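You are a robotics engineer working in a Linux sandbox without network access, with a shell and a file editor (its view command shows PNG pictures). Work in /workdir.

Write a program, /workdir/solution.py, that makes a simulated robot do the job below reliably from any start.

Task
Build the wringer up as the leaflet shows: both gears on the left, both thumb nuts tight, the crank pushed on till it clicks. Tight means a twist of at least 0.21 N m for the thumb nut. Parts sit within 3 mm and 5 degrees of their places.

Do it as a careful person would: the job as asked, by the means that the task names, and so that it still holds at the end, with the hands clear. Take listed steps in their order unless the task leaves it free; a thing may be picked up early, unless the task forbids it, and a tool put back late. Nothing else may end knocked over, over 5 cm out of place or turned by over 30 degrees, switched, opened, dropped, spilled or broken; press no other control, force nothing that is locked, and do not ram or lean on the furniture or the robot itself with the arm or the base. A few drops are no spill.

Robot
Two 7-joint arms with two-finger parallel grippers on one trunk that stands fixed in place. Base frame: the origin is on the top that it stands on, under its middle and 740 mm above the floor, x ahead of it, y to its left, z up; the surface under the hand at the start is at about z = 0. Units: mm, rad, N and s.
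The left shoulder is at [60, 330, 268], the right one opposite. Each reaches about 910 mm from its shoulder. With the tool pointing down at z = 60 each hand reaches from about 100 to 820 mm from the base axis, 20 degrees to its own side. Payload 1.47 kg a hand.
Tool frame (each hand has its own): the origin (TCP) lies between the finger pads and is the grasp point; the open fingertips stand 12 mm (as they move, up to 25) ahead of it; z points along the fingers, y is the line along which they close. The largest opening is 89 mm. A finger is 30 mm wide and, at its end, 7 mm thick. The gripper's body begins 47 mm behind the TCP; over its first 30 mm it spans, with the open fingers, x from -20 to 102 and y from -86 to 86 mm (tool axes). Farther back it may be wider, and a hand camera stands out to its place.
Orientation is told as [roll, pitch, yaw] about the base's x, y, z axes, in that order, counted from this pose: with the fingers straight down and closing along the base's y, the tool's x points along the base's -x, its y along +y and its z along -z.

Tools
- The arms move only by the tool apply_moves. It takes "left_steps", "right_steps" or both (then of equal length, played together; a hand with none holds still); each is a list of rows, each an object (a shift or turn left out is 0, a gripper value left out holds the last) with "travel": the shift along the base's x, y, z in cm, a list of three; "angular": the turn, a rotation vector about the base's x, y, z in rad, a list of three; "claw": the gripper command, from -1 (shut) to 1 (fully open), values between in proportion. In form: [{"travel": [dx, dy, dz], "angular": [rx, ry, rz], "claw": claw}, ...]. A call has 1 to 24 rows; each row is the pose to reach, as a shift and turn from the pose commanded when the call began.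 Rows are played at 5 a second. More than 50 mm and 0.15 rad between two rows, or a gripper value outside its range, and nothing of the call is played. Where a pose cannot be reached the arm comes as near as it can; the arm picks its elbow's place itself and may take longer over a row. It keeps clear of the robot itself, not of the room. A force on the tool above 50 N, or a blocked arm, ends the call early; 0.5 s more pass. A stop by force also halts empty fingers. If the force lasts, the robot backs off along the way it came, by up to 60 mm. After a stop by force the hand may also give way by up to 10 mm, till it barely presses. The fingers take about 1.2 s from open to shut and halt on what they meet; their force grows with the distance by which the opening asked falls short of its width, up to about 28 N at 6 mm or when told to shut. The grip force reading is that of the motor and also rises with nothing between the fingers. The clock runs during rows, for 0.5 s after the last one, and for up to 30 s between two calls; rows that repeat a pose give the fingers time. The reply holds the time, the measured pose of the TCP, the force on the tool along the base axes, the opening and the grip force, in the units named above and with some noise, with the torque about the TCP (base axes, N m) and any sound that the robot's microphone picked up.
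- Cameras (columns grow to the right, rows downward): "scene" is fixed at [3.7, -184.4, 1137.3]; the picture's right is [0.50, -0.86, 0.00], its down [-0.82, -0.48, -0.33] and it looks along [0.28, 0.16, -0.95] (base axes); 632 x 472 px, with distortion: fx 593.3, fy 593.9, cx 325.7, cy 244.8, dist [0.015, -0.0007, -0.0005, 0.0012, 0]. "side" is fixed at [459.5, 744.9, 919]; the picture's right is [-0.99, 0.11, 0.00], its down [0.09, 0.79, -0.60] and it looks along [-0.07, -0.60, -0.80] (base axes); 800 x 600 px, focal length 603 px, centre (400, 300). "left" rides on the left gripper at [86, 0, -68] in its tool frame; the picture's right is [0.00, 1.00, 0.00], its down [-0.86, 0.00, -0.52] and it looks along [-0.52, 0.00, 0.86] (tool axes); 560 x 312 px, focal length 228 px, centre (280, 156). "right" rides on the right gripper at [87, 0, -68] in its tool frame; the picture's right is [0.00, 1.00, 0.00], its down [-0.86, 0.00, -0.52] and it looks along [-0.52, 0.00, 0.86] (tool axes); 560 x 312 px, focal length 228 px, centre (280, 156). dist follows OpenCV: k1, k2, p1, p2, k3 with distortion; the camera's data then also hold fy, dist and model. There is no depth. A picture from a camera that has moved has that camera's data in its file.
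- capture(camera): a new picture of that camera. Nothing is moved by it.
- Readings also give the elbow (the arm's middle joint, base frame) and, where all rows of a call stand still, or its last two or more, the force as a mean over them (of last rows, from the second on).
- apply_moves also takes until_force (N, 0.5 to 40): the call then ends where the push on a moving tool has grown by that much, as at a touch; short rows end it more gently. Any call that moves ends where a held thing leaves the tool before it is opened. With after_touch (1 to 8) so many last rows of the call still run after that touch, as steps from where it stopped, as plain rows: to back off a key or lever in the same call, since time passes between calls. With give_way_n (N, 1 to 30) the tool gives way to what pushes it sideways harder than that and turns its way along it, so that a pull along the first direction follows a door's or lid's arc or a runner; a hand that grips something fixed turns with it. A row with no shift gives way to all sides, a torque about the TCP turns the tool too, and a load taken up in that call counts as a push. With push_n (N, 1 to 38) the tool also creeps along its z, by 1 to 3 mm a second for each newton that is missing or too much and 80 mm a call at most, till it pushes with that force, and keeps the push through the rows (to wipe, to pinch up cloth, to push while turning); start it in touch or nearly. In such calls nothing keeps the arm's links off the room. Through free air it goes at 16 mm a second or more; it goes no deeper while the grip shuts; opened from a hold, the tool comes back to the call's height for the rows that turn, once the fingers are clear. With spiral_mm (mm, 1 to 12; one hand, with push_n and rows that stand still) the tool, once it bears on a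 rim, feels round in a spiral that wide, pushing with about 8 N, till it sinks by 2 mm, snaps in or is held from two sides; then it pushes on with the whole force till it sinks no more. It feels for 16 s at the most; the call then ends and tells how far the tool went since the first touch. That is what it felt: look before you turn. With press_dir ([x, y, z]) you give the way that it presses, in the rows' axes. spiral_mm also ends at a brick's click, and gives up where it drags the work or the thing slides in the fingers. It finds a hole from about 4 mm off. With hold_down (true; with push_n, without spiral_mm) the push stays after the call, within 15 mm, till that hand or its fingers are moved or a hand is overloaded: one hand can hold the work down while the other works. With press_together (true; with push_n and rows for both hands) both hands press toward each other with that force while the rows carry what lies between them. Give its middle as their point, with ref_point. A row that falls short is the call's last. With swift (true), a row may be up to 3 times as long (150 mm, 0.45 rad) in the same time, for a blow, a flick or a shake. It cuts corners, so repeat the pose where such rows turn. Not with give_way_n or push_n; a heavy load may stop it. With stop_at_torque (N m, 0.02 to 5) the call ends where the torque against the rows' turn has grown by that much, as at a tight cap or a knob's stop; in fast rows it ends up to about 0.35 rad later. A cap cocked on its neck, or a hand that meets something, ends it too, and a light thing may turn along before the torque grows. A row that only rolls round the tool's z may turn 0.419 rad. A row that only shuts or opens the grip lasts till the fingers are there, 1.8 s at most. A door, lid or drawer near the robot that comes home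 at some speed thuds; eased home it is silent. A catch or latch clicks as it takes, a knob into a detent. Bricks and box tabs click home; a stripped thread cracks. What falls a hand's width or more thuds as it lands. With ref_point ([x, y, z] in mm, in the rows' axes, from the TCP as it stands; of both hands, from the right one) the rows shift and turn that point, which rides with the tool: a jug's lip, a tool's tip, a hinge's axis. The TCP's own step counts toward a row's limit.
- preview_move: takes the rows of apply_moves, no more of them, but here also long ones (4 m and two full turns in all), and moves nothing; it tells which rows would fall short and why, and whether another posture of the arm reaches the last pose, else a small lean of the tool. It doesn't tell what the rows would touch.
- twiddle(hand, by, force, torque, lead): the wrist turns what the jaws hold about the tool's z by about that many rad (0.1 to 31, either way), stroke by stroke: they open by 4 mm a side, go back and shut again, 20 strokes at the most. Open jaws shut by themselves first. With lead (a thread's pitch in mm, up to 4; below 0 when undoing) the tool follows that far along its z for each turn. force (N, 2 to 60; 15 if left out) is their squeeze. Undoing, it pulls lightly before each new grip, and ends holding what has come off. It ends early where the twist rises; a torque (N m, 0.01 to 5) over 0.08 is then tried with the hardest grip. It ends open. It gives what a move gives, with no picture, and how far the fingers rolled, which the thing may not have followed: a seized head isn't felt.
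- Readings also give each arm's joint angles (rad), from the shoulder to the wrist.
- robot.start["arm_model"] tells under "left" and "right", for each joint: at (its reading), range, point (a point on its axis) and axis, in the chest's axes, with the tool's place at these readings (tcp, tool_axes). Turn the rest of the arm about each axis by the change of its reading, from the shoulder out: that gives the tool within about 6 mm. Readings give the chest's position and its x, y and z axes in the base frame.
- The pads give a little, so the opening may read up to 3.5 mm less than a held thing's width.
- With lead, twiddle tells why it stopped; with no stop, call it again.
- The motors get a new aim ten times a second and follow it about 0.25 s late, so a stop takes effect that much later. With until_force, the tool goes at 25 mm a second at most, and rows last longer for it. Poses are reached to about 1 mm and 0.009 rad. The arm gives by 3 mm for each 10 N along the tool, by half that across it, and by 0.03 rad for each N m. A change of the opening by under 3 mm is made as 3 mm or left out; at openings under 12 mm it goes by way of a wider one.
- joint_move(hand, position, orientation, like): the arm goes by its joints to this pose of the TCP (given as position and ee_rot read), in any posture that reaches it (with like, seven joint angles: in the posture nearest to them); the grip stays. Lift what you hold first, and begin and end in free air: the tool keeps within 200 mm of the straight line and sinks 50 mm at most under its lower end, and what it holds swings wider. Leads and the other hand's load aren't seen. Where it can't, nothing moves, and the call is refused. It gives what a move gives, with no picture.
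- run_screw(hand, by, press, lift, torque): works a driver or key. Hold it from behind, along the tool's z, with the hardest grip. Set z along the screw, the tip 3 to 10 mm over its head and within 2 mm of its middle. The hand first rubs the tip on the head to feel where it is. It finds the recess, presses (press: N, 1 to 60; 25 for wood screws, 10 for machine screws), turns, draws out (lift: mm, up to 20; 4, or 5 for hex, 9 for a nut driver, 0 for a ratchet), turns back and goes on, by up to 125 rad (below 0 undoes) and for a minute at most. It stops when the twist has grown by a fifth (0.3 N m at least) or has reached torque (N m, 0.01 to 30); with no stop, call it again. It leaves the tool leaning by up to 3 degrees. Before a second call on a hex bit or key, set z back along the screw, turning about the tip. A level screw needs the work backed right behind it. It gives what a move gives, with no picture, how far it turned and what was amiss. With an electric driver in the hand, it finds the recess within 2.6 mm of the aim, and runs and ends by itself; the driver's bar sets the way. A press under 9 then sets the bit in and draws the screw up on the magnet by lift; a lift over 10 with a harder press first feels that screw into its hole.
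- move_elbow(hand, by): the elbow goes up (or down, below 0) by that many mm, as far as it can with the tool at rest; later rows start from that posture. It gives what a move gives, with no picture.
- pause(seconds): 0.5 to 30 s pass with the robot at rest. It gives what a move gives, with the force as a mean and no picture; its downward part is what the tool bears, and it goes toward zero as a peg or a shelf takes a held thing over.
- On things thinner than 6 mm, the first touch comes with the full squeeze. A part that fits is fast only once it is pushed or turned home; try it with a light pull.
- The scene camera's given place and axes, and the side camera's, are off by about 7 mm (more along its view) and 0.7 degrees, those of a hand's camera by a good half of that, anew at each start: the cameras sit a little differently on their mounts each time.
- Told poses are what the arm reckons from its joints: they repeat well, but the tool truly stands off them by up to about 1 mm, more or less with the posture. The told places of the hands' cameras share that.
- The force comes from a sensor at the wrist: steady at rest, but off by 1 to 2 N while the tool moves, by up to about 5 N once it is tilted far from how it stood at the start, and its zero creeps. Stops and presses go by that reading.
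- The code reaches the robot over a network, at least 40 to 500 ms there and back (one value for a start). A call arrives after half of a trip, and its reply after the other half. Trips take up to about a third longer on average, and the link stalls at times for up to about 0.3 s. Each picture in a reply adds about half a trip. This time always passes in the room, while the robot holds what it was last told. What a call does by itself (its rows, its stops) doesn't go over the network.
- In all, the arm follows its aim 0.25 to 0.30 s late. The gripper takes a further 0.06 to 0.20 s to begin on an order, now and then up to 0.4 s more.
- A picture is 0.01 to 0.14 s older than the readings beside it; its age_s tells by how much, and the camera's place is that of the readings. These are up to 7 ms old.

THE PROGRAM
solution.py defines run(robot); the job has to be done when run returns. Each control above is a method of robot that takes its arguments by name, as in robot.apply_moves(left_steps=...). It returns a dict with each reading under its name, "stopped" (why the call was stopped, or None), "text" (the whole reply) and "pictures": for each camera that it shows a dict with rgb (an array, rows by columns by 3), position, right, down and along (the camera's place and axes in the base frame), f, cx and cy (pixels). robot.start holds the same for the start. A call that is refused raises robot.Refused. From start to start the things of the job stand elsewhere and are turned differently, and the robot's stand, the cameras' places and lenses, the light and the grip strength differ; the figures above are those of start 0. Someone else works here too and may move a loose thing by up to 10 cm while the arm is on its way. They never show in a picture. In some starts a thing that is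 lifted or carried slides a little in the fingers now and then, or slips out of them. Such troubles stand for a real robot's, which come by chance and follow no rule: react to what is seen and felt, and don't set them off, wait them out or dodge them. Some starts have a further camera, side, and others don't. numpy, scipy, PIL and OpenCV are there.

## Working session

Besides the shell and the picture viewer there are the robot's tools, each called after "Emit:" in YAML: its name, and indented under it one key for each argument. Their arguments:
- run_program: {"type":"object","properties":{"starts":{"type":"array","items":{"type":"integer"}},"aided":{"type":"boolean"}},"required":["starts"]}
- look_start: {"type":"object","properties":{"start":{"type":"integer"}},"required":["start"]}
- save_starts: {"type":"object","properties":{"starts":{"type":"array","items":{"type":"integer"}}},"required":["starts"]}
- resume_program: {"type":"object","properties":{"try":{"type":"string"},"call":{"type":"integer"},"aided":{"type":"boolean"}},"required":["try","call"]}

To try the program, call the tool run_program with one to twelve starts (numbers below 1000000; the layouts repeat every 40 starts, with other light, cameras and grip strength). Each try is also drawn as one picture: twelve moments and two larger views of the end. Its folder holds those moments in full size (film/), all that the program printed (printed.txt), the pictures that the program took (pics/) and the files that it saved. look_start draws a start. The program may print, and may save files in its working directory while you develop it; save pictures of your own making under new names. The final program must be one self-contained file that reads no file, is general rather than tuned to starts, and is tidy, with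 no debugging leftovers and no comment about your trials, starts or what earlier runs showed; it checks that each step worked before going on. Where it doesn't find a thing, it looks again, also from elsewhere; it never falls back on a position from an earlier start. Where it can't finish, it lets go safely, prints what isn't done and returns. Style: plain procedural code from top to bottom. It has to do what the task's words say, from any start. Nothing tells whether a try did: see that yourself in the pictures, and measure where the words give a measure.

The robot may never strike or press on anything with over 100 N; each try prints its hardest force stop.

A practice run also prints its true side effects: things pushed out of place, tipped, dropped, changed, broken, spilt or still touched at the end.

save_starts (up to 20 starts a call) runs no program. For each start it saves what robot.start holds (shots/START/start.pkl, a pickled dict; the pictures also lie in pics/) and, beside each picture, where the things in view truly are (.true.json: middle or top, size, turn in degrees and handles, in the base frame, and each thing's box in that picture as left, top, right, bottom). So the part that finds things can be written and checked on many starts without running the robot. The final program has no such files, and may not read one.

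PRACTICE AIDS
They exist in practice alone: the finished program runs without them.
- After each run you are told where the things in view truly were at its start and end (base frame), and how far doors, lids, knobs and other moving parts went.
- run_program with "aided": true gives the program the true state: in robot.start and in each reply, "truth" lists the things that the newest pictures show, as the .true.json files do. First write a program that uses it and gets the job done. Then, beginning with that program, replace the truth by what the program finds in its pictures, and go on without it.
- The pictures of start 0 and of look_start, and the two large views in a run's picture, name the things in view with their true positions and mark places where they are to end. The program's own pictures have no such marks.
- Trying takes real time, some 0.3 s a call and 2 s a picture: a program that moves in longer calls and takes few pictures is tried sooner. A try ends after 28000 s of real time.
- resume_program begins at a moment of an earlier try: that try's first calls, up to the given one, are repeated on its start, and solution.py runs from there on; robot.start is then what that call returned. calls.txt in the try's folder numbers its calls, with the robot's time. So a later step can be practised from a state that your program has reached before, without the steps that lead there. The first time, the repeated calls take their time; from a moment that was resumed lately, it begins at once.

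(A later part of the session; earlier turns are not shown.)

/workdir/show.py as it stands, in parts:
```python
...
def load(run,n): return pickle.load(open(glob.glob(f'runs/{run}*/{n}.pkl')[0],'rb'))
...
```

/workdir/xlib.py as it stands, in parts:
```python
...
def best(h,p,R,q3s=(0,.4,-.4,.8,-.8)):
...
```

View /workdir/v/a.png

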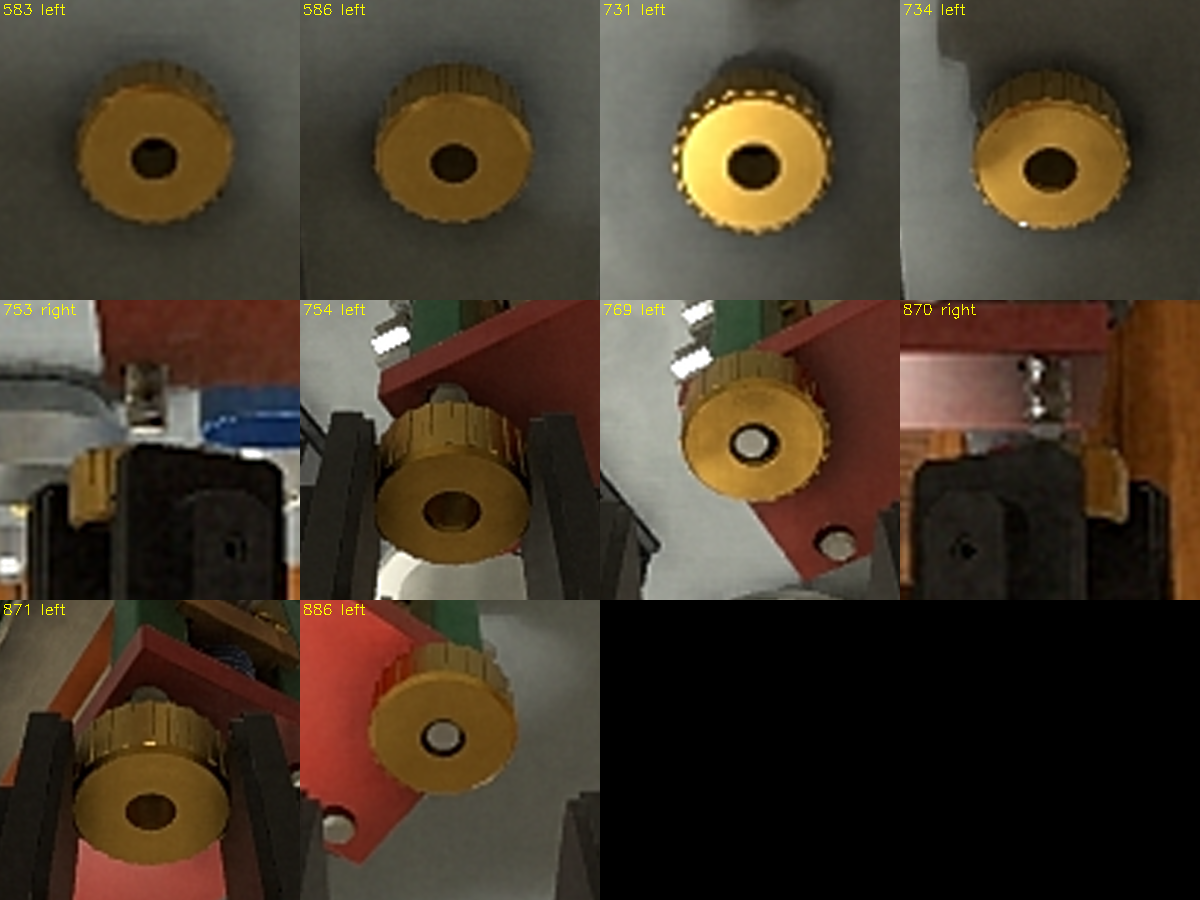

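```bash
cd /workdir; for r in $(grep -l "thumb nut left" runs/*/printed.txt | cut -d/ -f2) 040_start232; do echo "== $r $(ls runs/$r | grep -E 'log.txt|shots.pkl|pics' | tr '\n' ' ') $(ls runs/$r/pics 2>/dev/null | wc -l)"; [ -f runs/$r/log.txt ] && awk '/=====/{on=/nut/} on' runs/$r/log.txt | grep -E "PRINT|pick_up|tighten|identify 2.*thumb nut 0.[789]|insert|take_over" | cut -c1-130; done
```

```text
== 012_start8 log.txt  0
[499 895] pick_up thumb nut right sup 0.79 moved [ 0.5  0.1 -0.1] width 27.5 cost 0.1 lean 0 cpu 0.7
[513 924] insert at [  20.   109.9  179.2   -0.3    0.1 -150.1] F [0.1, -0.3, -1.0] cpu 7.4
[532 1122] PRINT right thumb nut: the thumb nut left the right hand
[542 1138] identify 2 views at [ 332.5 -681.7]: thumb nut 0.88 [ 332.1 -678.7    6.4] up [-0. -0.  1.] cpu 1.2
[552 1158] pick_up thumb nut right sup 0.80 moved [ 0.4 -0.3 -0.1] width 26.9 cost 0.1 lean 0 cpu 0.6
[563 1175] insert at [  19.7 -110.3  180.1    0.4    0.3  179.9] F [-1.9, -0.3, 0.0] cpu 3.7
== 013_start8 log.txt  0
[503 1083] pick_up thumb nut right sup 0.74 moved [ 0.3 -0.1 -0.1] width 26.5 cost 0.1 lean 0 cpu 0.7
[518 1115] insert at [  20.3  110.   180.6   -0.4   -0.  -149.9] F [1.2, 0.2, 0.4] cpu 0.4
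[537 1309] PRINT right thumb nut: the thumb nut left the right hand
[556 1344] pick_up thumb nut right sup 0.83 moved [ 0.4  0.2 -0.1] width 26.5 cost 0.1 lean 0 cpu 0.3
[570 1366] insert at [  20.1 -110.2  180.7   -0.3   -0.2  179.9] F [-1.2, -0.6, -0.4] cpu 0.3
== 015_start8 log.txt  0
[560 1019] PRINT left thumb nut: the thumb nut left the right hand
[572 1038] pick_up thumb nut right sup 0.90 moved [ 0.6  0.3 -0. ] width 27.5 cost 1.3 lean 0 cpu 0.3
[587 1068] insert at [  20.4  109.6  180.1    0.4   -0.3 -149.9] F [-0.3, -0.4, -0.2] cpu 0.4
[591 1263] tighten True cpu 0.1
[607 1286] identify 2 views at [ 337.5 -681.8]: thumb nut 0.87 [ 337.4 -680.6    6.4] up [-0. -0.  1.] cpu 1.3
[619 1308] pick_up thumb nut right sup 0.78 moved [ 0.3 -0.3 -0.1] width 27.3 cost 0.1 lean 0 cpu 0.3
[631 1323] insert at [  20.2 -109.7  180.7   -0.3   -0.4 -179.7] F [-2.1, -1.1, -0.1] cpu 0.7
[635 1515] tighten True cpu 0.1
== 017_start45 log.txt  0
[945 1647] pick_up thumb nut right sup 0.82 moved [1.4 0.5 0. ] width 27.0 cost 0.1 lean 0 cpu 0.3
[946 1650] PRINT left thumb nut: the thumb nut left the right hand
[958 1667] pick_up thumb nut right sup 0.85 moved [ 0.5  0.2 -0. ] width 27.7 cost 1.4 lean 0 cpu 0.4
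[979 1708] PRINT right thumb nut: the right hand does not reach the thumb nut
[986 1721] PRINT right thumb nut: the right hand does not reach the thumb nut
[993 1735] PRINT right thumb nut: the right hand does not reach the thumb nut
[1002 1757] PRINT right thumb nut: the right hand does not reach the thumb nut
[1004 1760] PRINT right thumb nut: no way was found to bring the right thumb nut to its place
[1016 1792] identify 2 views at [  30.  -409.1]: thumb nut 0.84 [  32.2 -410.2   13.6] up [-1. -0.  0.] cpu 1.6
[1016 1792] PRINT right thumb nut: no way was found to bring the right thumb nut to its place
[1026 1813] PRINT right thumb nut: no way was found to bring the right thumb nut to its place
[1032 1828] PRINT right thumb nut: no way was found to bring the right thumb nut to its place
[1038 1842] PRINT right thumb nut: no way was found to bring the right thumb nut to its place
[1044 1856] PRINT right thumb nut: no way was found to bring the right thumb nut to its place
== 017_start46 log.txt  0
[1005 1938] PRINT left thumb nut: the thumb nut left the left hand
[1017 1956] pick_up thumb nut left sup 0.80 moved [-0.2 -0.1 -0. ] width 27.6 cost 0.2 lean 0 cpu 0.4
[1020 1960] PRINT left thumb nut: dropped on purpose
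[1050 2016] pick_up thumb nut left sup 0.84 moved [ 0.6  0.2 -0.1] width 27.9 cost 0.1 lean 0 cpu 0.4
[1071 2054] pick_up thumb nut left sup 0.79 moved [ 0.6  0.4 -0. ] width 27.6 cost 0.2 lean 0 cpu 0.4
[1074 2060] PRINT right thumb nut: dropped on purpose
[1126 2194] PRINT right thumb nut: the left hand does not reach the thumb nut
[1136 2238] PRINT right thumb nut: the left hand does not reach the thumb nut
[1150 2286] pick_up thumb nut left sup 0.91 moved [ 1.3 -0.2 -0.2] width 26.7 cost 3.4 lean 35 cpu 0.4
[1177 2333] pick_up thumb nut right sup 0.93 moved [-0.1  0.2 -0. ] width 27.3 cost 0.2 lean 0 cpu 0.3
== 021_start65 log.txt  0
[608 1127] pick_up thumb nut right sup 0.94 moved [ 0.5  0.2 -0. ] width 27.9 cost 0.1 lean 0 cpu 0.5
[623 1156] insert at [  19.8  109.8  180.4    0.    -0.3 -149.7] F [1.2, 0.3, -1.7] cpu 0.4
[627 1354] tighten True cpu 0.1
[649 1388] pick_up thumb nut right sup 0.94 moved [ 0.3 -0.5  0. ] width 27.9 cost 2.6 lean 0 cpu 3.4
[650 1389] PRINT right thumb nut: the thumb nut left the right hand
[664 1420] identify 2 views at [ 217.5 -555.6    0. ]: thumb nut 0.94 [ 219.7 -556.3   14.1] up [-1.  -0.  -0.1] cpu 5.0
[677 1446] pick_up thumb nut right sup 0.97 moved [-0.5  0.3 -0. ] width 27.9 cost 2.1 lean 27 cpu 0.7
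[697 1486] identify 2 views at [ 245.3 -505.9    0. ]: thumb nut 0.92 [ 246.5 -507.2    6.6] up [ 0. -0.  1.] cpu 0.3
[709 1502] pick_up thumb nut right sup 0.96 moved [-0.1 -0.2  0. ] width 27.6 cost 2.7 lean 0 cpu 0.4
[710 1503] PRINT right thumb nut: the thumb nut left the right hand
[720 1520] identify 2 views at [ 397.5 -515.6    0. ]: thumb nut 0.96 [ 393.8 -510.3    8.9] up [0.1 0.1 1. ] cpu 5.1
[732 1543] pick_up thumb nut right sup 0.79 moved [ 0.8 -2.3 -0. ] width 27.9 cost 0.4 lean 11 cpu 0.4
[750 1564] insert at [  20.5 -110.1  183.5    0.     0.3  179.9] F [-0.8, 0.0, -0.3] cpu 1.7
[751 1586] tighten False cpu 0.0
[788 1658] identify 2 views at [ 400.  -368.1   77. ]: thumb nut 0.71 [ 391.1 -361.    83.7] up [-0. -0.  1.] cpu 4.0
[792 1668] PRINT right thumb nut: the right thumb nut is not in its place
[792 1668] PRINT right thumb nut: no way was found to bring the right thumb nut to its place
[832 1801] identify 2 views at [ 400.  -380.6   90. ]: thumb nut 0.88 [ 398.2 -360.7   96.2] up [ 0. -0.  1.] cpu 1.8
[844 1821] PRINT right thumb nut: the thumb nut left the right hand
[936 2016] identify 2 views at [ 402.5 -363.1   90. ]: thumb nut 0.77 [ 400.8 -362.3   96.8] up [ 0. -0.  1.] cpu 4.0
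[948 2039] pick_up thumb nut right sup 0.75 moved [ 0.1 -0.2  0.1] width 28.5 cost 0.0 lean 0 cpu 0.4
[965 2058] insert at [  19.9 -110.1  180.7    0.     0.   179.9] F [-0.4, 0.0, -0.8] cpu 1.6
[966 2080] tighten False cpu 0.0
[991 2123] identify 2 views at [ 535.  -308.1    0. ]: thumb nut 0.94 [ 536.2 -305.6    6.6] up [-0.  0.  1.] cpu 1.6
[991 2123] PRINT right thumb nut: the right thumb nut is not in its place
[991 2123] PRINT right thumb nut: no way was found to bring the right thumb nut to its place
[1000 2142] identify 2 views at [ 537.5 -310.6    0. ]: thumb nut 0.93 [ 536.2 -305.3    6.6] up [-0.  0.  1.] cpu 1.3
[1000 2142] PRINT right thumb nut: no way was found to bring the right thumb nut to its place
[1009 2160] identify 2 views at [ 537.5 -310.6    0. ]: thumb nut 0.94 [ 536.1 -305.3    6.6] up [-0. -0.  1.] cpu 1.4
[1009 2160] PRINT right thumb nut: no way was found to bring the right thumb nut to its place
[1018 2178] identify 2 views at [ 537.5 -308.1    0. ]: thumb nut 0.96 [ 536.3 -305.5    6.6] up [-0. -0.  1.] cpu 1.4
[1018 2178] PRINT right thumb nut: no way was found to bring the right thumb nut to its place
[1028 2197] identify 2 views at [ 535.  -308.1    0. ]: thumb nut 0.94 [ 536.3 -305.5    6.6] up [0. 0. 1.] cpu 1.4
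[1028 2197] PRINT right thumb nut: no way was found to bring the right thumb nut to its place
[1038 2218] identify 2 views at [ 532.5 -308.1    0. ]: thumb nut 0.93 [ 536.1 -305.6    6.6] up [0. 0. 1.] cpu 1.5
[1038 2218] PRINT right thumb nut: no way was found to bring the right thumb nut to its place
[1048 2240] identify 2 views at [ 535.  -310.6    0. ]: thumb nut 0.94 [ 536.2 -305.7    6.6] up [0. 0. 1.] cpu 1.7
[1048 2240] PRINT right thumb nut: no way was found to bring the right thumb nut to its place
[1057 2260] identify 2 views at [ 537.5 -308.1    0. ]: thumb nut 0.96 [ 536.1 -305.8    6.6] up [0. 0. 1.] cpu 1.6
[1057 2260] PRINT right thumb nut: no way was found to bring the right thumb nut to its place
[1066 2279] identify 2 views at [ 537.5 -308.1    0. ]: thumb nut 0.94 [ 536.1 -305.5    6.6] up [0. 0. 1.] cpu 1.5
[1066 2279] PRINT right thumb nut: no way was found to bring the right thumb nut to its place
[1075 2298] identify 2 views at [ 537.5 -308.1    0. ]: thumb nut 0.97 [ 536.2 -305.7    6.6] up [ 0. -0.  1.] cpu 1.5
[1075 2298] PRINT right thumb nut: no way was found to bring the right thumb nut to its place
[1075 2298] PRINT Giving up: the right thumb nut could not be fitted. Not done: right thumb nut, near feed board, far feed board, 
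== 024_start112 log.txt  0
[552 943] pick_up thumb nut right sup 0.84 moved [ 0.2 -0.2  0. ] width 27.3 cost 0.1 lean 0 cpu 0.4
[554 948] PRINT left thumb nut: the thumb nut left the right hand
[564 961] identify 2 views at [ 382.5 -689.4    0. ]: thumb nut 0.88 [ 382.  -686.6   13.7] up [-1. -0. -0.] cpu 3.6
[576 983] pick_up thumb nut right sup 0.94 moved [-0.1  0.5  0. ] width 27.3 cost 2.4 lean 0 cpu 0.3
[590 1007] insert at [  20.2  110.2  180.6   -0.1    0.1 -150. ] F [0.2, 0.1, 0.1] cpu 0.4
[597 1200] tighten True cpu 0.1
[615 1224] pick_up thumb nut right sup 0.96 moved [0.2 0.3 0. ] width 28.1 cost 0.7 lean 27 cpu 0.4
[632 1254] identify 2 views at [ 384.8 -644.9    0. ]: thumb nut 0.88 [ 384.8 -644.2    6.6] up [-0. -0.  1.] cpu 2.8
[644 1274] pick_up thumb nut right sup 0.94 moved [ 0.5 -0.1  0. ] width 27.5 cost 0.1 lean 0 cpu 0.4
[659 1295] insert at [  20.1 -110.3  180.5   -0.1    0.2  179.9] F [-0.2, 0.0, 0.3] cpu 0.8
[666 1452] tighten True cpu 0.1
== 030_start146 log.txt  0
[748 1825] PRINT left thumb nut: the thumb nut left the right hand
[761 1857] identify 2 views at [ 427.5 -184.7    0. ]: thumb nut 0.93 [ 428.3 -180.7    6.7] up [-0. -0.  1.] cpu 1.1
[773 1883] pick_up thumb nut right sup 0.93 moved [ 0.9 -0.3  0.1] width 27.5 cost 0.1 lean 0 cpu 0.3
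[794 1948] insert at [  19.6  109.8  179.9   -0.2   -0.3 -119.9] F [-0.2, -0.2, -0.5] cpu 0.4
[801 2159] tighten True cpu 0.1
[819 2193] pick_up thumb nut right sup 0.94 moved [ 0.1 -0.4 -0. ] width 27.9 cost 0.1 lean 0 cpu 0.4
[839 2242] insert at [  19.6 -110.4  180.4    0.1   -0.3 -150.1] F [-0.2, -0.2, -0.3] cpu 0.4
[846 2414] tighten True cpu 0.1
== 035_start209 log.txt  0
[621 1201] pick_up thumb nut left sup 0.77 moved [ 1.  -0.4  0. ] width 26.4 cost 0.1 lean 0 cpu 1.4
[643 1232] insert at [ 19.5 110.1 180.9  -0.2   0.3 149.8] F [-0.7, -0.1, -2.2] cpu 0.3
[650 1399] tighten True cpu 0.1
[670 1429] PRINT right thumb nut: the thumb nut left the left hand
[682 1450] identify 2 views at [ 190.  -309.5    0. ]: thumb nut 0.77 [ 190.9 -308.8   13.7] up [-1. -0. -0.] cpu 3.4
[696 1479] pick_up thumb nut right sup 0.96 moved [ 0.5 -1.8 -0.1] width 28.1 cost 3.1 lean 27 cpu 0.5
[734 1543] identify 2 views at [ 210.5 -188.7    0. ]: thumb nut 0.88 [ 210.  -187.8    6.6] up [-0. -0.  1.] cpu 2.5
[746 1567] pick_up thumb nut left sup 0.80 moved [ 0.9 -0.   0. ] width 27.5 cost 0.2 lean 0 cpu 0.4
[762 1593] insert at [  20.  -110.3  180.9    0.1    0.1  120.1] F [-1.3, 0.7, -1.5] cpu 0.5
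[769 1761] tighten True cpu 0.1
== 035_start215 log.txt  0
[573 1007] PRINT left thumb nut: the thumb nut left the left hand
[583 1025] identify 2 views at [ 267.5 -255.6    0. ]: thumb nut 0.88 [ 268.3 -256.8    6.6] up [0. 0. 1.] cpu 3.5
[595 1048] pick_up thumb nut left sup 0.79 moved [ 0.5  0.3 -0. ] width 27.6 cost 0.1 lean 0 cpu 0.4
[617 1079] insert at [ 20.  109.7 180.3   0.2   0.2 150.2] F [0.8, 0.1, 0.0] cpu 0.3
[624 1245] tighten True cpu 0.1
[645 1278] pick_up thumb nut left sup 0.88 moved [0.1 0.1 0. ] width 27.9 cost 0.2 lean 0 cpu 2.3
[664 1330] insert at [  20.3 -110.2  180.8    0.1    0.2  120.3] F [0.6, -0.4, 0.0] cpu 0.4
[671 1495] tighten True cpu 0.1
== 040_start224 log.txt pics shots.pkl  414
[602 1011] pick_up thumb nut right sup 0.92 moved [ 1.3 -0.2  0. ] width 26.7 cost 2.3 lean 0 cpu 0.8
[624 1067] insert at [  19.9  110.2  180.1   -0.2   -0.4 -120. ] F [-0.4, 0.1, -0.8] cpu 0.5
[631 1242] tighten True cpu 0.1
[651 1299] pick_up thumb nut left sup 0.76 moved [-0.3  0.   0. ] width 27.6 cost 0.8 lean 20 cpu 12.3
[654 1304] PRINT right thumb nut: the thumb nut left the left hand
[666 1323] identify 2 views at [ 250.  -272.2    0. ]: thumb nut 0.72 [ 249.6 -272.9   13.7] up [-1. -0. -0.] cpu 5.3
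[681 1366] pick_up thumb nut left sup 0.96 moved [-0.3 -0.6  0.1] width 27.9 cost 1.2 lean 27 cpu 0.6
[696 1396] identify 2 views at [ 280.7 -169.     0. ]: thumb nut 0.82 [ 280.5 -168.2    6.6] up [-0.  0.  1.] cpu 3.8
[708 1417] pick_up thumb nut left sup 0.78 moved [0.7 0.1 0. ] width 27.3 cost 0.1 lean 0 cpu 0.6
[727 1469] insert at [  20.1 -109.9  180.7    0.    -0.   120.1] F [0.2, -0.2, -1.0] cpu 0.5
[734 1655] tighten True cpu 0.1
== 041_start238 pics  406
== 041_start241 pics  390
== 043_start250 log.txt pics shots.pkl  348
[596 1021] pick_up thumb nut left sup 0.82 moved [-0.2 -0.3  0. ] width 26.3 cost 0.2 lean 0 cpu 0.8
[601 1028] PRINT left thumb nut: the thumb nut left the left hand
[612 1050] identify 2 views at [ 17.5 264.6   0. ]: thumb nut 0.96 [ 17.5 266.4  13.7] up [-1.  0.  0.] cpu 1.9
[624 1070] pick_up thumb nut right sup 0.91 moved [-0.8 -0.4  0. ] width 26.9 cost 0.1 lean 0 cpu 0.6
[628 1075] PRINT left thumb nut: the thumb nut left the right hand
[639 1094] identify 2 views at [ 657.5 -290.4    0. ]: thumb nut 0.90 [ 655.7 -290.2    6.6] up [-0. -0.  1.] cpu 1.7
[651 1140] pick_up thumb nut right sup 0.91 moved [-0.7  0.1  0. ] width 28.0 cost 0.6 lean 20 cpu 0.4
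[672 1180] identify 2 views at [ 525.5 -201.     0. ]: thumb nut 0.95 [ 525.7 -201.4    6.6] up [-0. -0.  1.] cpu 0.2
[684 1197] pick_up thumb nut right sup 0.94 moved [0.1 0.  0. ] width 26.9 cost 0.1 lean 0 cpu 0.5
[703 1252] insert at [  19.9  109.8  178.1   -0.2   -0.3 -120. ] F [-1.3, -1.9, 1.4] cpu 0.4
[717 1457] tighten True cpu 0.1
[733 1554] PRINT right thumb nut: the left hand does not reach the thumb nut
[743 1597] PRINT right thumb nut: the left hand does not reach the thumb nut
[750 1638] PRINT right thumb nut: the left hand does not reach the thumb nut
[760 1682] PRINT right thumb nut: the left hand does not reach the thumb nut
[770 1725] PRINT right thumb nut: the left hand does not reach the thumb nut
[777 1767] PRINT right thumb nut: the left hand does not reach the thumb nut
[787 1811] PRINT right thumb nut: the left hand does not reach the thumb nut
[798 1858] PRINT right thumb nut: the left hand does not reach the thumb nut
[809 1904] PRINT right thumb nut: the left hand does not reach the thumb nut
[820 1946] PRINT right thumb nut: no clear way for the left arm
[829 1992] PRINT right thumb nut: the left hand does not reach the thumb nut
[840 2035] PRINT right thumb nut: the left hand does not reach the thumb nut
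[848 2103] PRINT right thumb nut: no clear way for the right arm
[860 2165] PRINT right thumb nut: the left hand does not reach the thumb nut
[871 2216] PRINT right thumb nut: the left hand does not reach the thumb nut
[882 2248] PRINT right thumb nut: the left hand does not reach the thumb nut
[884 2252] PRINT Giving up: the right thumb nut could not be fitted. Not done: right thumb nut, near feed board, far feed board, c
== 043_start253 log.txt pics shots.pkl  468
[591 986] pick_up thumb nut left sup 0.94 moved [-0.2  0.8  0. ] width 27.3 cost 0.4 lean 0 cpu 1.4
[601 998] PRINT left thumb nut: the thumb nut left the left hand
[626 1047] identify 2 views at [470.   17.9   0. ]: thumb nut 0.87 [469.4  16.   13.7] up [-1. -0.  0.] cpu 5.0
[641 1101] pick_up thumb nut right sup 0.87 moved [-0.4 -0.1 -0. ] width 13.2 cost 1.7 lean 12 cpu 1.1
[656 1135] identify 2 views at [419.9 -49.6   0. ]: thumb nut 0.84 [420.1 -48.   13.7] up [-1.  0. -0.] cpu 2.9
[668 1156] pick_up thumb nut left sup 0.87 moved [-0.5 -0.8 -0. ] width 27.9 cost 0.6 lean 27 cpu 0.5
[693 1207] identify 2 views at [467.5 -39.6   0. ]: thumb nut 0.91 [468.  -39.5   6.6] up [ 0. -0.  1.] cpu 2.2
[708 1237] pick_up thumb nut left sup 0.93 moved [-1.3  0.6  0. ] width 27.5 cost 1.7 lean 12 cpu 1.0
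[724 1267] identify 2 views at [419.6 -15.2   0. ]: thumb nut 0.94 [419.7 -12.9   6.6] up [ 0. -0.  1.] cpu 0.4
[739 1293] pick_up thumb nut left sup 0.95 moved [-0.6 -0.2  0. ] width 26.9 cost 0.1 lean 0 cpu 1.1
[756 1317] insert at [ 19.6 109.9 177.3  -0.3   0.  149.8] F [-0.6, 1.2, -0.5] cpu 0.3
[764 1333] tighten False cpu 0.0
[769 1338] PRINT The left thumb nut did not take its torque.
[777 1360] PRINT right thumb nut: the left hand does not reach the thumb nut
[788 1384] PRINT right thumb nut: the left hand does not reach the thumb nut
[798 1409] PRINT right thumb nut: the left hand does not reach the thumb nut
[808 1432] PRINT right thumb nut: the left hand does not reach the thumb nut
[825 1474] pick_up thumb nut right sup 0.75 moved [ 1.1 -0.4  0. ] width 27.3 cost 2.6 lean 65 cpu 1.0
[845 1515] identify 2 views at [ 209.9 -189.1    0. ]: thumb nut 0.92 [ 209.7 -188.3    6.6] up [0. 0. 1.] cpu 0.3
[857 1534] pick_up thumb nut left sup 0.88 moved [ 0.1 -0.1  0. ] width 27.3 cost 0.2 lean 0 cpu 0.5
[873 1557] insert at [  19.6 -109.6  178.5   -0.1   -0.1  120. ] F [-0.9, 0.9, 1.1] cpu 0.4
[881 1736] tighten True cpu 0.1
== 040_start232 log.txt pics shots.pkl  556
[562 936] pick_up thumb nut right sup 0.78 moved [0.4 0.5 0. ] width 27.3 cost 0.1 lean 0 cpu 0.6
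[588 980] insert at [  19.9  110.4  180.6    0.2   -0.2 -149.9] F [0.4, -0.5, 0.1] cpu 0.4
[595 1143] tighten True cpu 0.1
[614 1169] pick_up thumb nut right sup 0.95 moved [0.5 0.4 0. ] width 27.3 cost 2.4 lean 0 cpu 0.6
[634 1204] insert at [  19.4 -110.1  180.9   -0.2   -0.4 -179.9] F [0.7, 0.4, 0.3] cpu 0.5
[640 1214] tighten False cpu 0.0
[750 1493] identify 2 views at [ 317.5 -312.8   12. ]: thumb nut 0.96 [ 314.3 -310.7   28.5] up [-0.9  0.2  0.3] cpu 4.7
[750 1493] PRINT right thumb nut: the right thumb nut is not in its place
[804 1640] identify 2 views at [ 317.5 -307.8   12. ]: thumb nut 0.97 [ 315.7 -306.6   25.8] up [-1.  0. -0.] cpu 1.7
[848 1761] identify 2 views at [ 320.  -285.3   12. ]: thumb nut 0.95 [ 315.1 -286.4   18.7] up [-0. -0.  1.] cpu 1.8
[901 1931] identify 2 views at [ 330.  -275.3   12. ]: thumb nut 0.92 [ 328.7 -276.    18.8] up [ 0. -0.  1.] cpu 2.4
[901 1931] PRINT right thumb nut: no way was found to bring the right thumb nut to its place
[934 2034] identify 2 views at [ 337.5 -277.8   12. ]: thumb nut 0.95 [ 328.  -276.1   18.8] up [0. 0. 1.] cpu 1.8
[948 2089] pick_up thumb nut left sup 0.91 moved [ 3.4 -1.7  0. ] width 27.9 cost 3.7 lean 44 cpu 3.8
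[971 2137] identify 2 views at [ 454.9 -260.1    0. ]: thumb nut 0.85 [ 454.8 -257.3    6.6] up [0. 0. 1.] cpu 3.0
[983 2156] pick_up thumb nut right sup 0.89 moved [0.3 0.1 0. ] width 27.6 cost 0.0 lean 0 cpu 0.6
[1000 2179] insert at [  20.1 -109.8  180.5   -0.2    0.2  179.9] F [0.0, -0.6, 0.0] cpu 0.9
[1007 2342] tighten True cpu 0.1
```

```bash
cd /workdir; cat > t_x.py <<'EOF'
import glob, json, cv2, numpy as np
ims = []
def crop(f, target, tag, r=20, size=200):
    c = json.load(open(f)); d = np.array(target) - c['position']; z = d @ c['along']
    u = np.array([c['f'] * (d @ c['right']) / z + c['cx'], c['f'] * (d @ c['down']) / z + c['cy']]); k = size / 2 / (r * c['f'] / z)
    im = cv2.warpAffine(cv2.imread(f[:-4] + 'png'), np.array([[k, 0, size / 2 - u[0] * k], [0, k, size / 2 - u[1] * k]]), (size, size), flags=cv2.INTER_CUBIC)
    cv2.putText(im, tag, (2, 14), 0, 0.5, (0, 255, 255)); return im
for run, x, y in (('040_start224', 360, 50), ('040_start232', 360, -250), ('041_start238', 360, -350), ('041_start241', 360, 50), ('043_start250', 360, -50), ('043_start253', 310, 100)):
    fs = sorted((f for f in glob.glob(f'runs/{run}/pics/*.json') if 'left' in f or 'right' in f), key=lambda f: int(f.split('/')[-1].split('_')[0]))
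    for side in (110, -110):
        t = np.array([x, y + side, 197.]); best = None
        for f in fs:
            c = json.load(open(f)); d = t - c['position']
            if 110 < np.linalg.norm(d) < 128 and 75 < -d[2] < 93 and d @ c['along'] / np.linalg.norm(d) > 0.9: best = f
        ims.append(crop(best, t, run[-3:] + (' L ' if side > 0 else ' R ') + best.split('/')[-1][:4]) if best else np.zeros((200, 200, 3), np.uint8))
cv2.imwrite('v/a.png', np.vstack([np.hstack(ims[:6]), np.hstack(ims[6:])]))
EOF
python3 t_x.py; cat src/45_map.py
```

```text
# ---------------------------------------------------------------- the map of the table

RAISED = range(12, 180, 13)


def new_part(kind, place=None):
    return Record(kind=kind, shape=kind.shape, pose=place, hand=None, taken=None, sure=False, fitted=False, support=0)


def is_large(kind):
    return np.max(kind.shape.high - kind.shape.low) > 60


def heading_of(matrix):
    return np.degrees(np.arctan2(-matrix[0, 1], matrix[1, 1]))


def over_frame(point):
    return (np.abs(carry(invert(world.frame.pose), point)) < FRAME.shape.high)[:2].all()


def tall_things(without=None):
    return [thing for thing in obstacles(without) if carry(thing.pose, corners(thing.shape))[:, 2].max() > 27]


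def map_cells(height):
    xs, ys = np.arange(0, 800, MAP_CELL), world.frame.pose[1, 3] + np.arange(-WORK_SPAN, WORK_SPAN, MAP_CELL)
    return np.stack(np.broadcast_arrays(xs[:, None], ys, float(height)), 2)


def overhead(views, height, level=0, tint=None):
    """The mean of the views as seen from straight above, sharp at a height over a level.

    It leaves out the known things, and all that is not seen against the table.
    """
    points, total, weights, count = map_cells(level + height), 0, 1e-9, 0
    for view in views:
        pixels, depth = project(view, points)
        behind = (on_level(view, pixels.reshape(-1, 2), 0).reshape(points.shape) - points[0, 0]) / MAP_CELL
        weight = warp(open_ground(view, obstacles(), level, tint), pixels) * warp(world.table, behind[..., 1::-1])
        weight = (weight * (depth > 50) * (300 / np.maximum(depth, 100)) ** 2)[..., None]
        total = total + weight * warp(develop(*view.exposure).rgb, pixels)
        weights, count = weights + weight, count + (weight[..., 0] > 0.01)
    return Record(known=count > bool(level), likeness={}, glare=0,
                  hsv=cv2.cvtColor(np.float32(total / weights), cv2.COLOR_RGB2HSV))


def map_top(views):
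    """Notes which cells of the map lie on the table."""
    world.table = np.ones(map_cells(0).shape[:2], bool)
    plan, brush = overhead(views, 0), np.ones((5, 5), np.uint8)
    grey = cv2.erode(np.uint8(plan.known & (plan.hsv[..., 1] < 0.3)), brush)
    outline = max(cv2.findContours(grey, cv2.RETR_EXTERNAL, cv2.CHAIN_APPROX_SIMPLE)[0], key=cv2.contourArea)
    top = np.int32(cv2.boxPoints(cv2.minAreaRect(outline)).round())
    world.table = cv2.erode(cv2.fillConvexPoly(0 * grey, top, 1), brush) > 0


def map_hazards():
    """Notes over which cells a dropped part may fall off the table, or end where the fingers can't get at it."""
    cells = map_cells(0)
    over_pan = (np.abs(carry(invert(world.frame.pose), cells))[..., :2] < (70, 95)).all(2)
    at_leaflet = distance(LEAFLET_STAND, carry(invert(world.leaflet.pose), cells.reshape(-1, 3))) < 25
    hazards = ~world.table | over_pan | at_leaflet.reshape(over_pan.shape) | (from_columns(cells) < 100)
    world.hazards = cv2.GaussianBlur(np.float32(hazards), (0, 0), 25 / MAP_CELL)


def patch_scores(views, kind, level):
    """For each cell of the map, how much it looks like the middle of a patch of a kind's colour and size."""
    lie = rested(kind, kind.rests[0], 0 if level else kind.rack)
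    points = carry(lie, hulls(kind.shape)[kind.shape.tint == kind.tint])
    extent, large = np.ptp(points, axis=(0, 1))[:2], is_large(kind)
    plan = overhead(views, points[..., 2].mean() if large else 10, level, kind.tint)
    bright = brightness(plan, kind.tint)
    if kind.tint in (WHITE, CREAM):
        bright = np.clip(bright - np.median(bright[plan.known]), -0.2, 1)
    bright, extent = np.float32(bright * plan.known), extent if large else np.minimum(extent, 20)
    scores = []
    for angle in range(0, 180, 6 if large else 180):
        core, whole = (cv2.fillConvexPoly(np.zeros((121, 121), np.float32), np.int32(
            cv2.boxPoints(((60, 60), extent / MAP_CELL + rim, angle)).round()), 1) for rim in (0, 9))
        scores.append(cv2.filter2D(bright, -1, core / core.sum() - 0.7 * (whole - core) / (whole - core).sum()))
    bearers = [world.frame] + world.racks + [part for part in world.parts if part.sure]
    borne = not level or room(map_cells(level), 0.45 * extent.max() + 18, bearers) < 0
    return np.max(scores, 0) * borne


def leads(views, kind, levels):
    """Places on these levels where a part of a kind may lie, the likeliest first."""
    scores, cells, places = np.array([patch_scores(views, kind, level) for level in levels]), map_cells(0), []
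    while len(places) < 12 and scores.max() > 0.08:
        index, *cell = np.unravel_index(scores.argmax(), scores.shape)
        places.append(cells[tuple(cell)] + levels[index] * Z)
        scores[:, np.linalg.norm(cells - cells[tuple(cell)], axis=2) < (40 if is_large(kind) else 26)] = 0
    return places


def showing(views, thing, most=4):
    """The nearest views in which a good part of the thing is in sight."""
    points = carry(thing.pose, balls(thing.shape)[:, :3])
    shares = [in_sight(view, points, tall_things(thing)).mean() for view in views]
    ranges = [apart(view.camera, thing.pose) / max(share, 0.01) for view, share in zip(views, shares)]
    return [views[index] for index in np.argsort(ranges)[:most] if shares[index] > 0.3]


def examine(views, part, reaches=(5, 3, 2), spread=None):
    """Fits a part to the views that show it; without a spread in its own axes, it keeps its height and tilt."""
    views, part.support = showing(views, part), 0
    if views:
        pivot = pose(middle(part), part.pose[:3, :3])
        if spread is None:
            pivot = pose(middle(part)) @ turn(Z, heading_of(part.pose))
            spread = leeway((6, 6, 2), (0.7, 2, 4)) if part.kind is BOARD else leeway((6, 6, 0.4), (0.5, 0.5, 10))
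        result = fit(views, part, spread, reaches, pivot, others=tall_things(part), view_spread=(0.6, 0.08))
        part.pose, part.support = result.pose, result.support
        part.pose = shift(z=max(-lowest(part), 0)) @ part.pose


def end_for_end(part):
    """A part like this one, turned half round the middle of what has its colour."""
    points = hulls(part.shape)[part.shape.tint == part.kind.tint]
    about = pose(carry(part.pose, (points.min((0, 1)) + points.max((0, 1))) / 2))
    return new_part(part.kind, about @ HALF_TURNS[1] @ invert(about) @ part.pose)


def guesses(views, place, kinds):
    """Parts of these kinds, lying in any way near a place, fitted to the views; the best first."""
    sightings, level = [], place[2]
    for view, kind in itertools.product(views, kinds):
        free, slide = open_ground(view, obstacles(), level, kind.tint), 38 if is_large(kind) else 22
        rests = [Z] if kind is PAN and world.upturned else kind.rests
        for down, height in itertools.product(rests, {level or kind.rack, level}):
            angles = np.arange(0, max(kind.turns, 1) if down @ Z < -0.99 else 360, 10)
            score, found = detect(view, kind, free, place, rested(kind, down, height), angles, slide)
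            sightings.append((score, new_part(kind, found)))
    parts = [part for _, part in sorted(sightings, key=lambda sighting: -sighting[0])[:6 * len(views)]]
    for part in list(parts):
        examine(views, part)
        if part.kind.turns == 360:
            parts.append(end_for_end(part))
            examine(views, parts[-1])
    return sorted(parts, key=lambda part: -part.support - 0.04 * part.pose[2, 2])


def from_things(part, things):
    """The gap between a part and the nearest of these things."""
    rows = balls(part.shape)
    return min((distance(thing.shape, carry(invert(thing.pose) @ part.pose, rows[:, :3])) - rows[:, 3]).min()
               for thing in things)


def propped(views, part, tries):
    """The part at any height and tilt, as where it leans on something, that suits the views best."""
    size = part.shape.high - part.shape.low
    spread = np.concatenate([np.full(3, 8), np.minimum(22 / np.sqrt(size @ size - size ** 2), 0.4)])
    if part.kind.twins is ROLLS:
        spread[4] = 1e-3
    for share in np.linspace(1, 0.3, tries):
        about = pose(middle(part), part.pose[:3, :3])
        stray = nudge(about, share * spread * world.dice.normal(size=6)) @ invert(about)
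        trial = new_part(part.kind, stray @ part.pose)
        examine(views, trial, (8, 5, 3, 2), spread)
        if (trial.support > part.support and from_things(trial, tall_things()) > -3
                and (from_things(trial, obstacles() + world.racks) < 4 or trial.support > part.support + 0.25)):
            part = trial
    return part


def identify(views, place, kinds, fallen):
    """The part that suits the views best near a place; a fallen one need not lie flat."""
    parts = guesses(views, place, kinds)
    if not fallen or len(views) < 2 or parts[0].support > 0.88:
        return parts[0]
    best = propped(views, max((propped(views, part, 10) for part in parts[:4]), key=lambda part: part.support), 30)
    return best if best.support > max(parts[0].support + 0.06, 0.72) else parts[0]


def unfitted(kind):
    return [part for part in world.parts if part.kind is kind and not part.fitted]


def missing(kinds):
    return [part for part in world.parts if part.kind in kinds and not part.sure]


def is_known(found):
    return any(np.linalg.norm(middle(found) - middle(part)) < 14 for part in world.parts if part.sure)


def claim(found):
    """Enters a sighting in the map, with the rack that it lies on. What has nothing to lean on lies flat."""
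    for part in missing([found.kind])[:1]:
        first_sight = part.pose is None
        part.pose, part.support, part.sure = found.pose, found.support, True
        if part.kind.turns == 180 and part.pose[1, 1] < 0:
            part.pose = part.pose @ HALF_TURNS[1]
        level = pose(part.pose[:3, 3]) @ turn(Z, heading_of(part.pose))
        if first_sight and part.kind.rack and middle(part)[2] - np.ptp(corners(part.shape)[:, 2]) / 2 > 6:
            world.racks.append(Record(shape=CRADLE if part.kind in (DRIVEN, TOP) else RACK, pose=level))
        elif part.pose[2, 2] > 0.98 and lowest(part) < 5 and from_things(part, obstacles(part) + world.racks) > 5:
            part.pose = pose(middle(part) * [1, 1, 0]) @ turn(Z, heading_of(level)) @ rested(part.kind, -Z)


def look_closely(place, kinds):
    """Looks at a place, from up to three sides, till it is clear what lies there; gives the views."""
    views, fallen = [], any(part.pose is not None for part in missing(kinds))
    for enough in (np.inf if fallen else 0.86, 0.74, 0.62):
        more = view_from(plan_look(place + 10 * Z, 280 if is_large(kinds[0]) else 200, 25, views))
        if not more:
            break
        views += more
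        found = identify(views, place, kinds, fallen)
        if is_known(found):
            break
        if found.support > enough:
            claim(found)
        if not 0.25 + 0.1 * len(views) - 0.15 * fallen < found.support <= enough:
            break
    return views


def follow_leads(views, levels=(0,)):
    fresh = []
    for kinds in FAMILIES:
        if views and missing(kinds):
            for place in leads(views, kinds[0], levels)[:len(missing(kinds)) + 2]:
                if missing(kinds) and room(place[None] + 12 * Z, 0, [part for part in world.parts if part.sure]) > 4:
                    fresh += look_closely(place, kinds)
    return fresh


def survey(centre, scatter):
    """Views of the whole table from high above."""
    views = []
    for hand in HANDS:
        side = np.sign(world.arms[hand].shoulder[1])
        for x, y in ((190, 560), (470, 500), (470, 170), (200, 130)):
            target = np.array([x, centre + side * y, 0]) + world.dice.uniform(-1, 1, 3) * [scatter, scatter, 0]
            views += view_from(sorted(aims(hand, target, ((450, 85), (520, 70))), key=effort))
        park(hand)
    return views


def calibrate(views):
    """Looks at the frame from very different sides, to learn how the cameras sit on the hands."""
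    for hand in HANDS:
        plans = aims(hand, middle(world.frame), ((290, 55), (300, 85), (380, 45), (480, 35)))
        chosen = sorted(plans, key=effort)[:1]
        while len(chosen) < min(5, len(plans)):
            chosen.append(max(plans, key=lambda plan: min(
                np.linalg.norm(difference(plan.path[0], other.path[0])[1]) for other in chosen) - 0.5 * plan.cost))
        views += [view for plan in chosen for view in view_from([plan])]
        park(hand)
    result = fit(views, world.frame, leeway((5, 5, 0.6), (0.05, 0.05, 2)), (6, 4, 3, 2, 2), others=[world.leaflet],
                 view_spread=(0.5, 0.08), mount_spread=((3, 3, 6), 0.4))
    world.frame.pose, world.mounts = result.pose, result.mounts
    for view in views:
        view.camera = view.told @ world.mounts[view.hand]


def map_table():
    """Finds the frame, the leaflet and the parts. What lies beyond them is kept clear of, unseen."""
    world.unknown = [Record(shape=solid([box(220, 1200, -1500, 1500, 0, 270, DARK)]), pose=np.eye(4))]
    for hand in HANDS:
        park(hand)
    views = []
    for scatter in (0, 80, 120):
        views += survey(0, scatter)
        frame = search_upright(views, FRAME, np.arange(150, 650, 10), np.arange(-600, 600, 10))
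        x, y = frame.pose[:2, 3]
        leaflet = search_upright(views, LEAFLET, x + np.arange(100, 500, 10), y + np.arange(-300, 300, 10))
        if min(frame.support, leaflet.support) > 0.4:
            break
    else:
        raise Setback("the frame and its leaflet were not found")
    world.frame = Record(shape=FRAME.shape, pose=frame.pose)
    world.leaflet = Record(shape=LEAFLET_STAND, pose=leaflet.pose)
    world.unknown = [Record(shape=solid([box(220, 1200, side * WORK_SPAN, side * 2000, 0, 270, DARK)]), pose=shift(y=y))
                     for side in BOTH]
    world.fixtures += [world.frame, world.leaflet]
    calibrate(views)
    map_top(views)
    map_hazards()
    world.unknown = [zone for zone, rim in zip(world.unknown, (-8, 8)) if world.table[:, rim].any()]
    world.parts = [new_part(kind) for kind in KINDS for _ in range(kind.count)]
    follow_leads(follow_leads(views))


def look_around(thing, sides):
    views = []
    for _ in range(sides):
        views += view_from(plan_look(middle(thing) * [1, 1, 0] + 30 * Z, 360, 110, views))
    return views


def find_again(part):
    """Looks for a part where it was last known to be, and then all over the table and on the frame."""
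    for sides, scatter in ((1, 0), (3, 0), (3, 40), (4, 80), (4, 120))[0 if part.pose is not None else 2:]:
        views = survey(np.clip(world.frame.pose[1, 3], -200, 200), scatter) if scatter else []
        views += look_around(world.frame if scatter else part, sides)
        for levels in ((0,), RAISED)[:sides]:
            follow_leads(views, levels)
            if part.sure:
                return
    raise Loss(f"the {part.kind.name} was not found")
```

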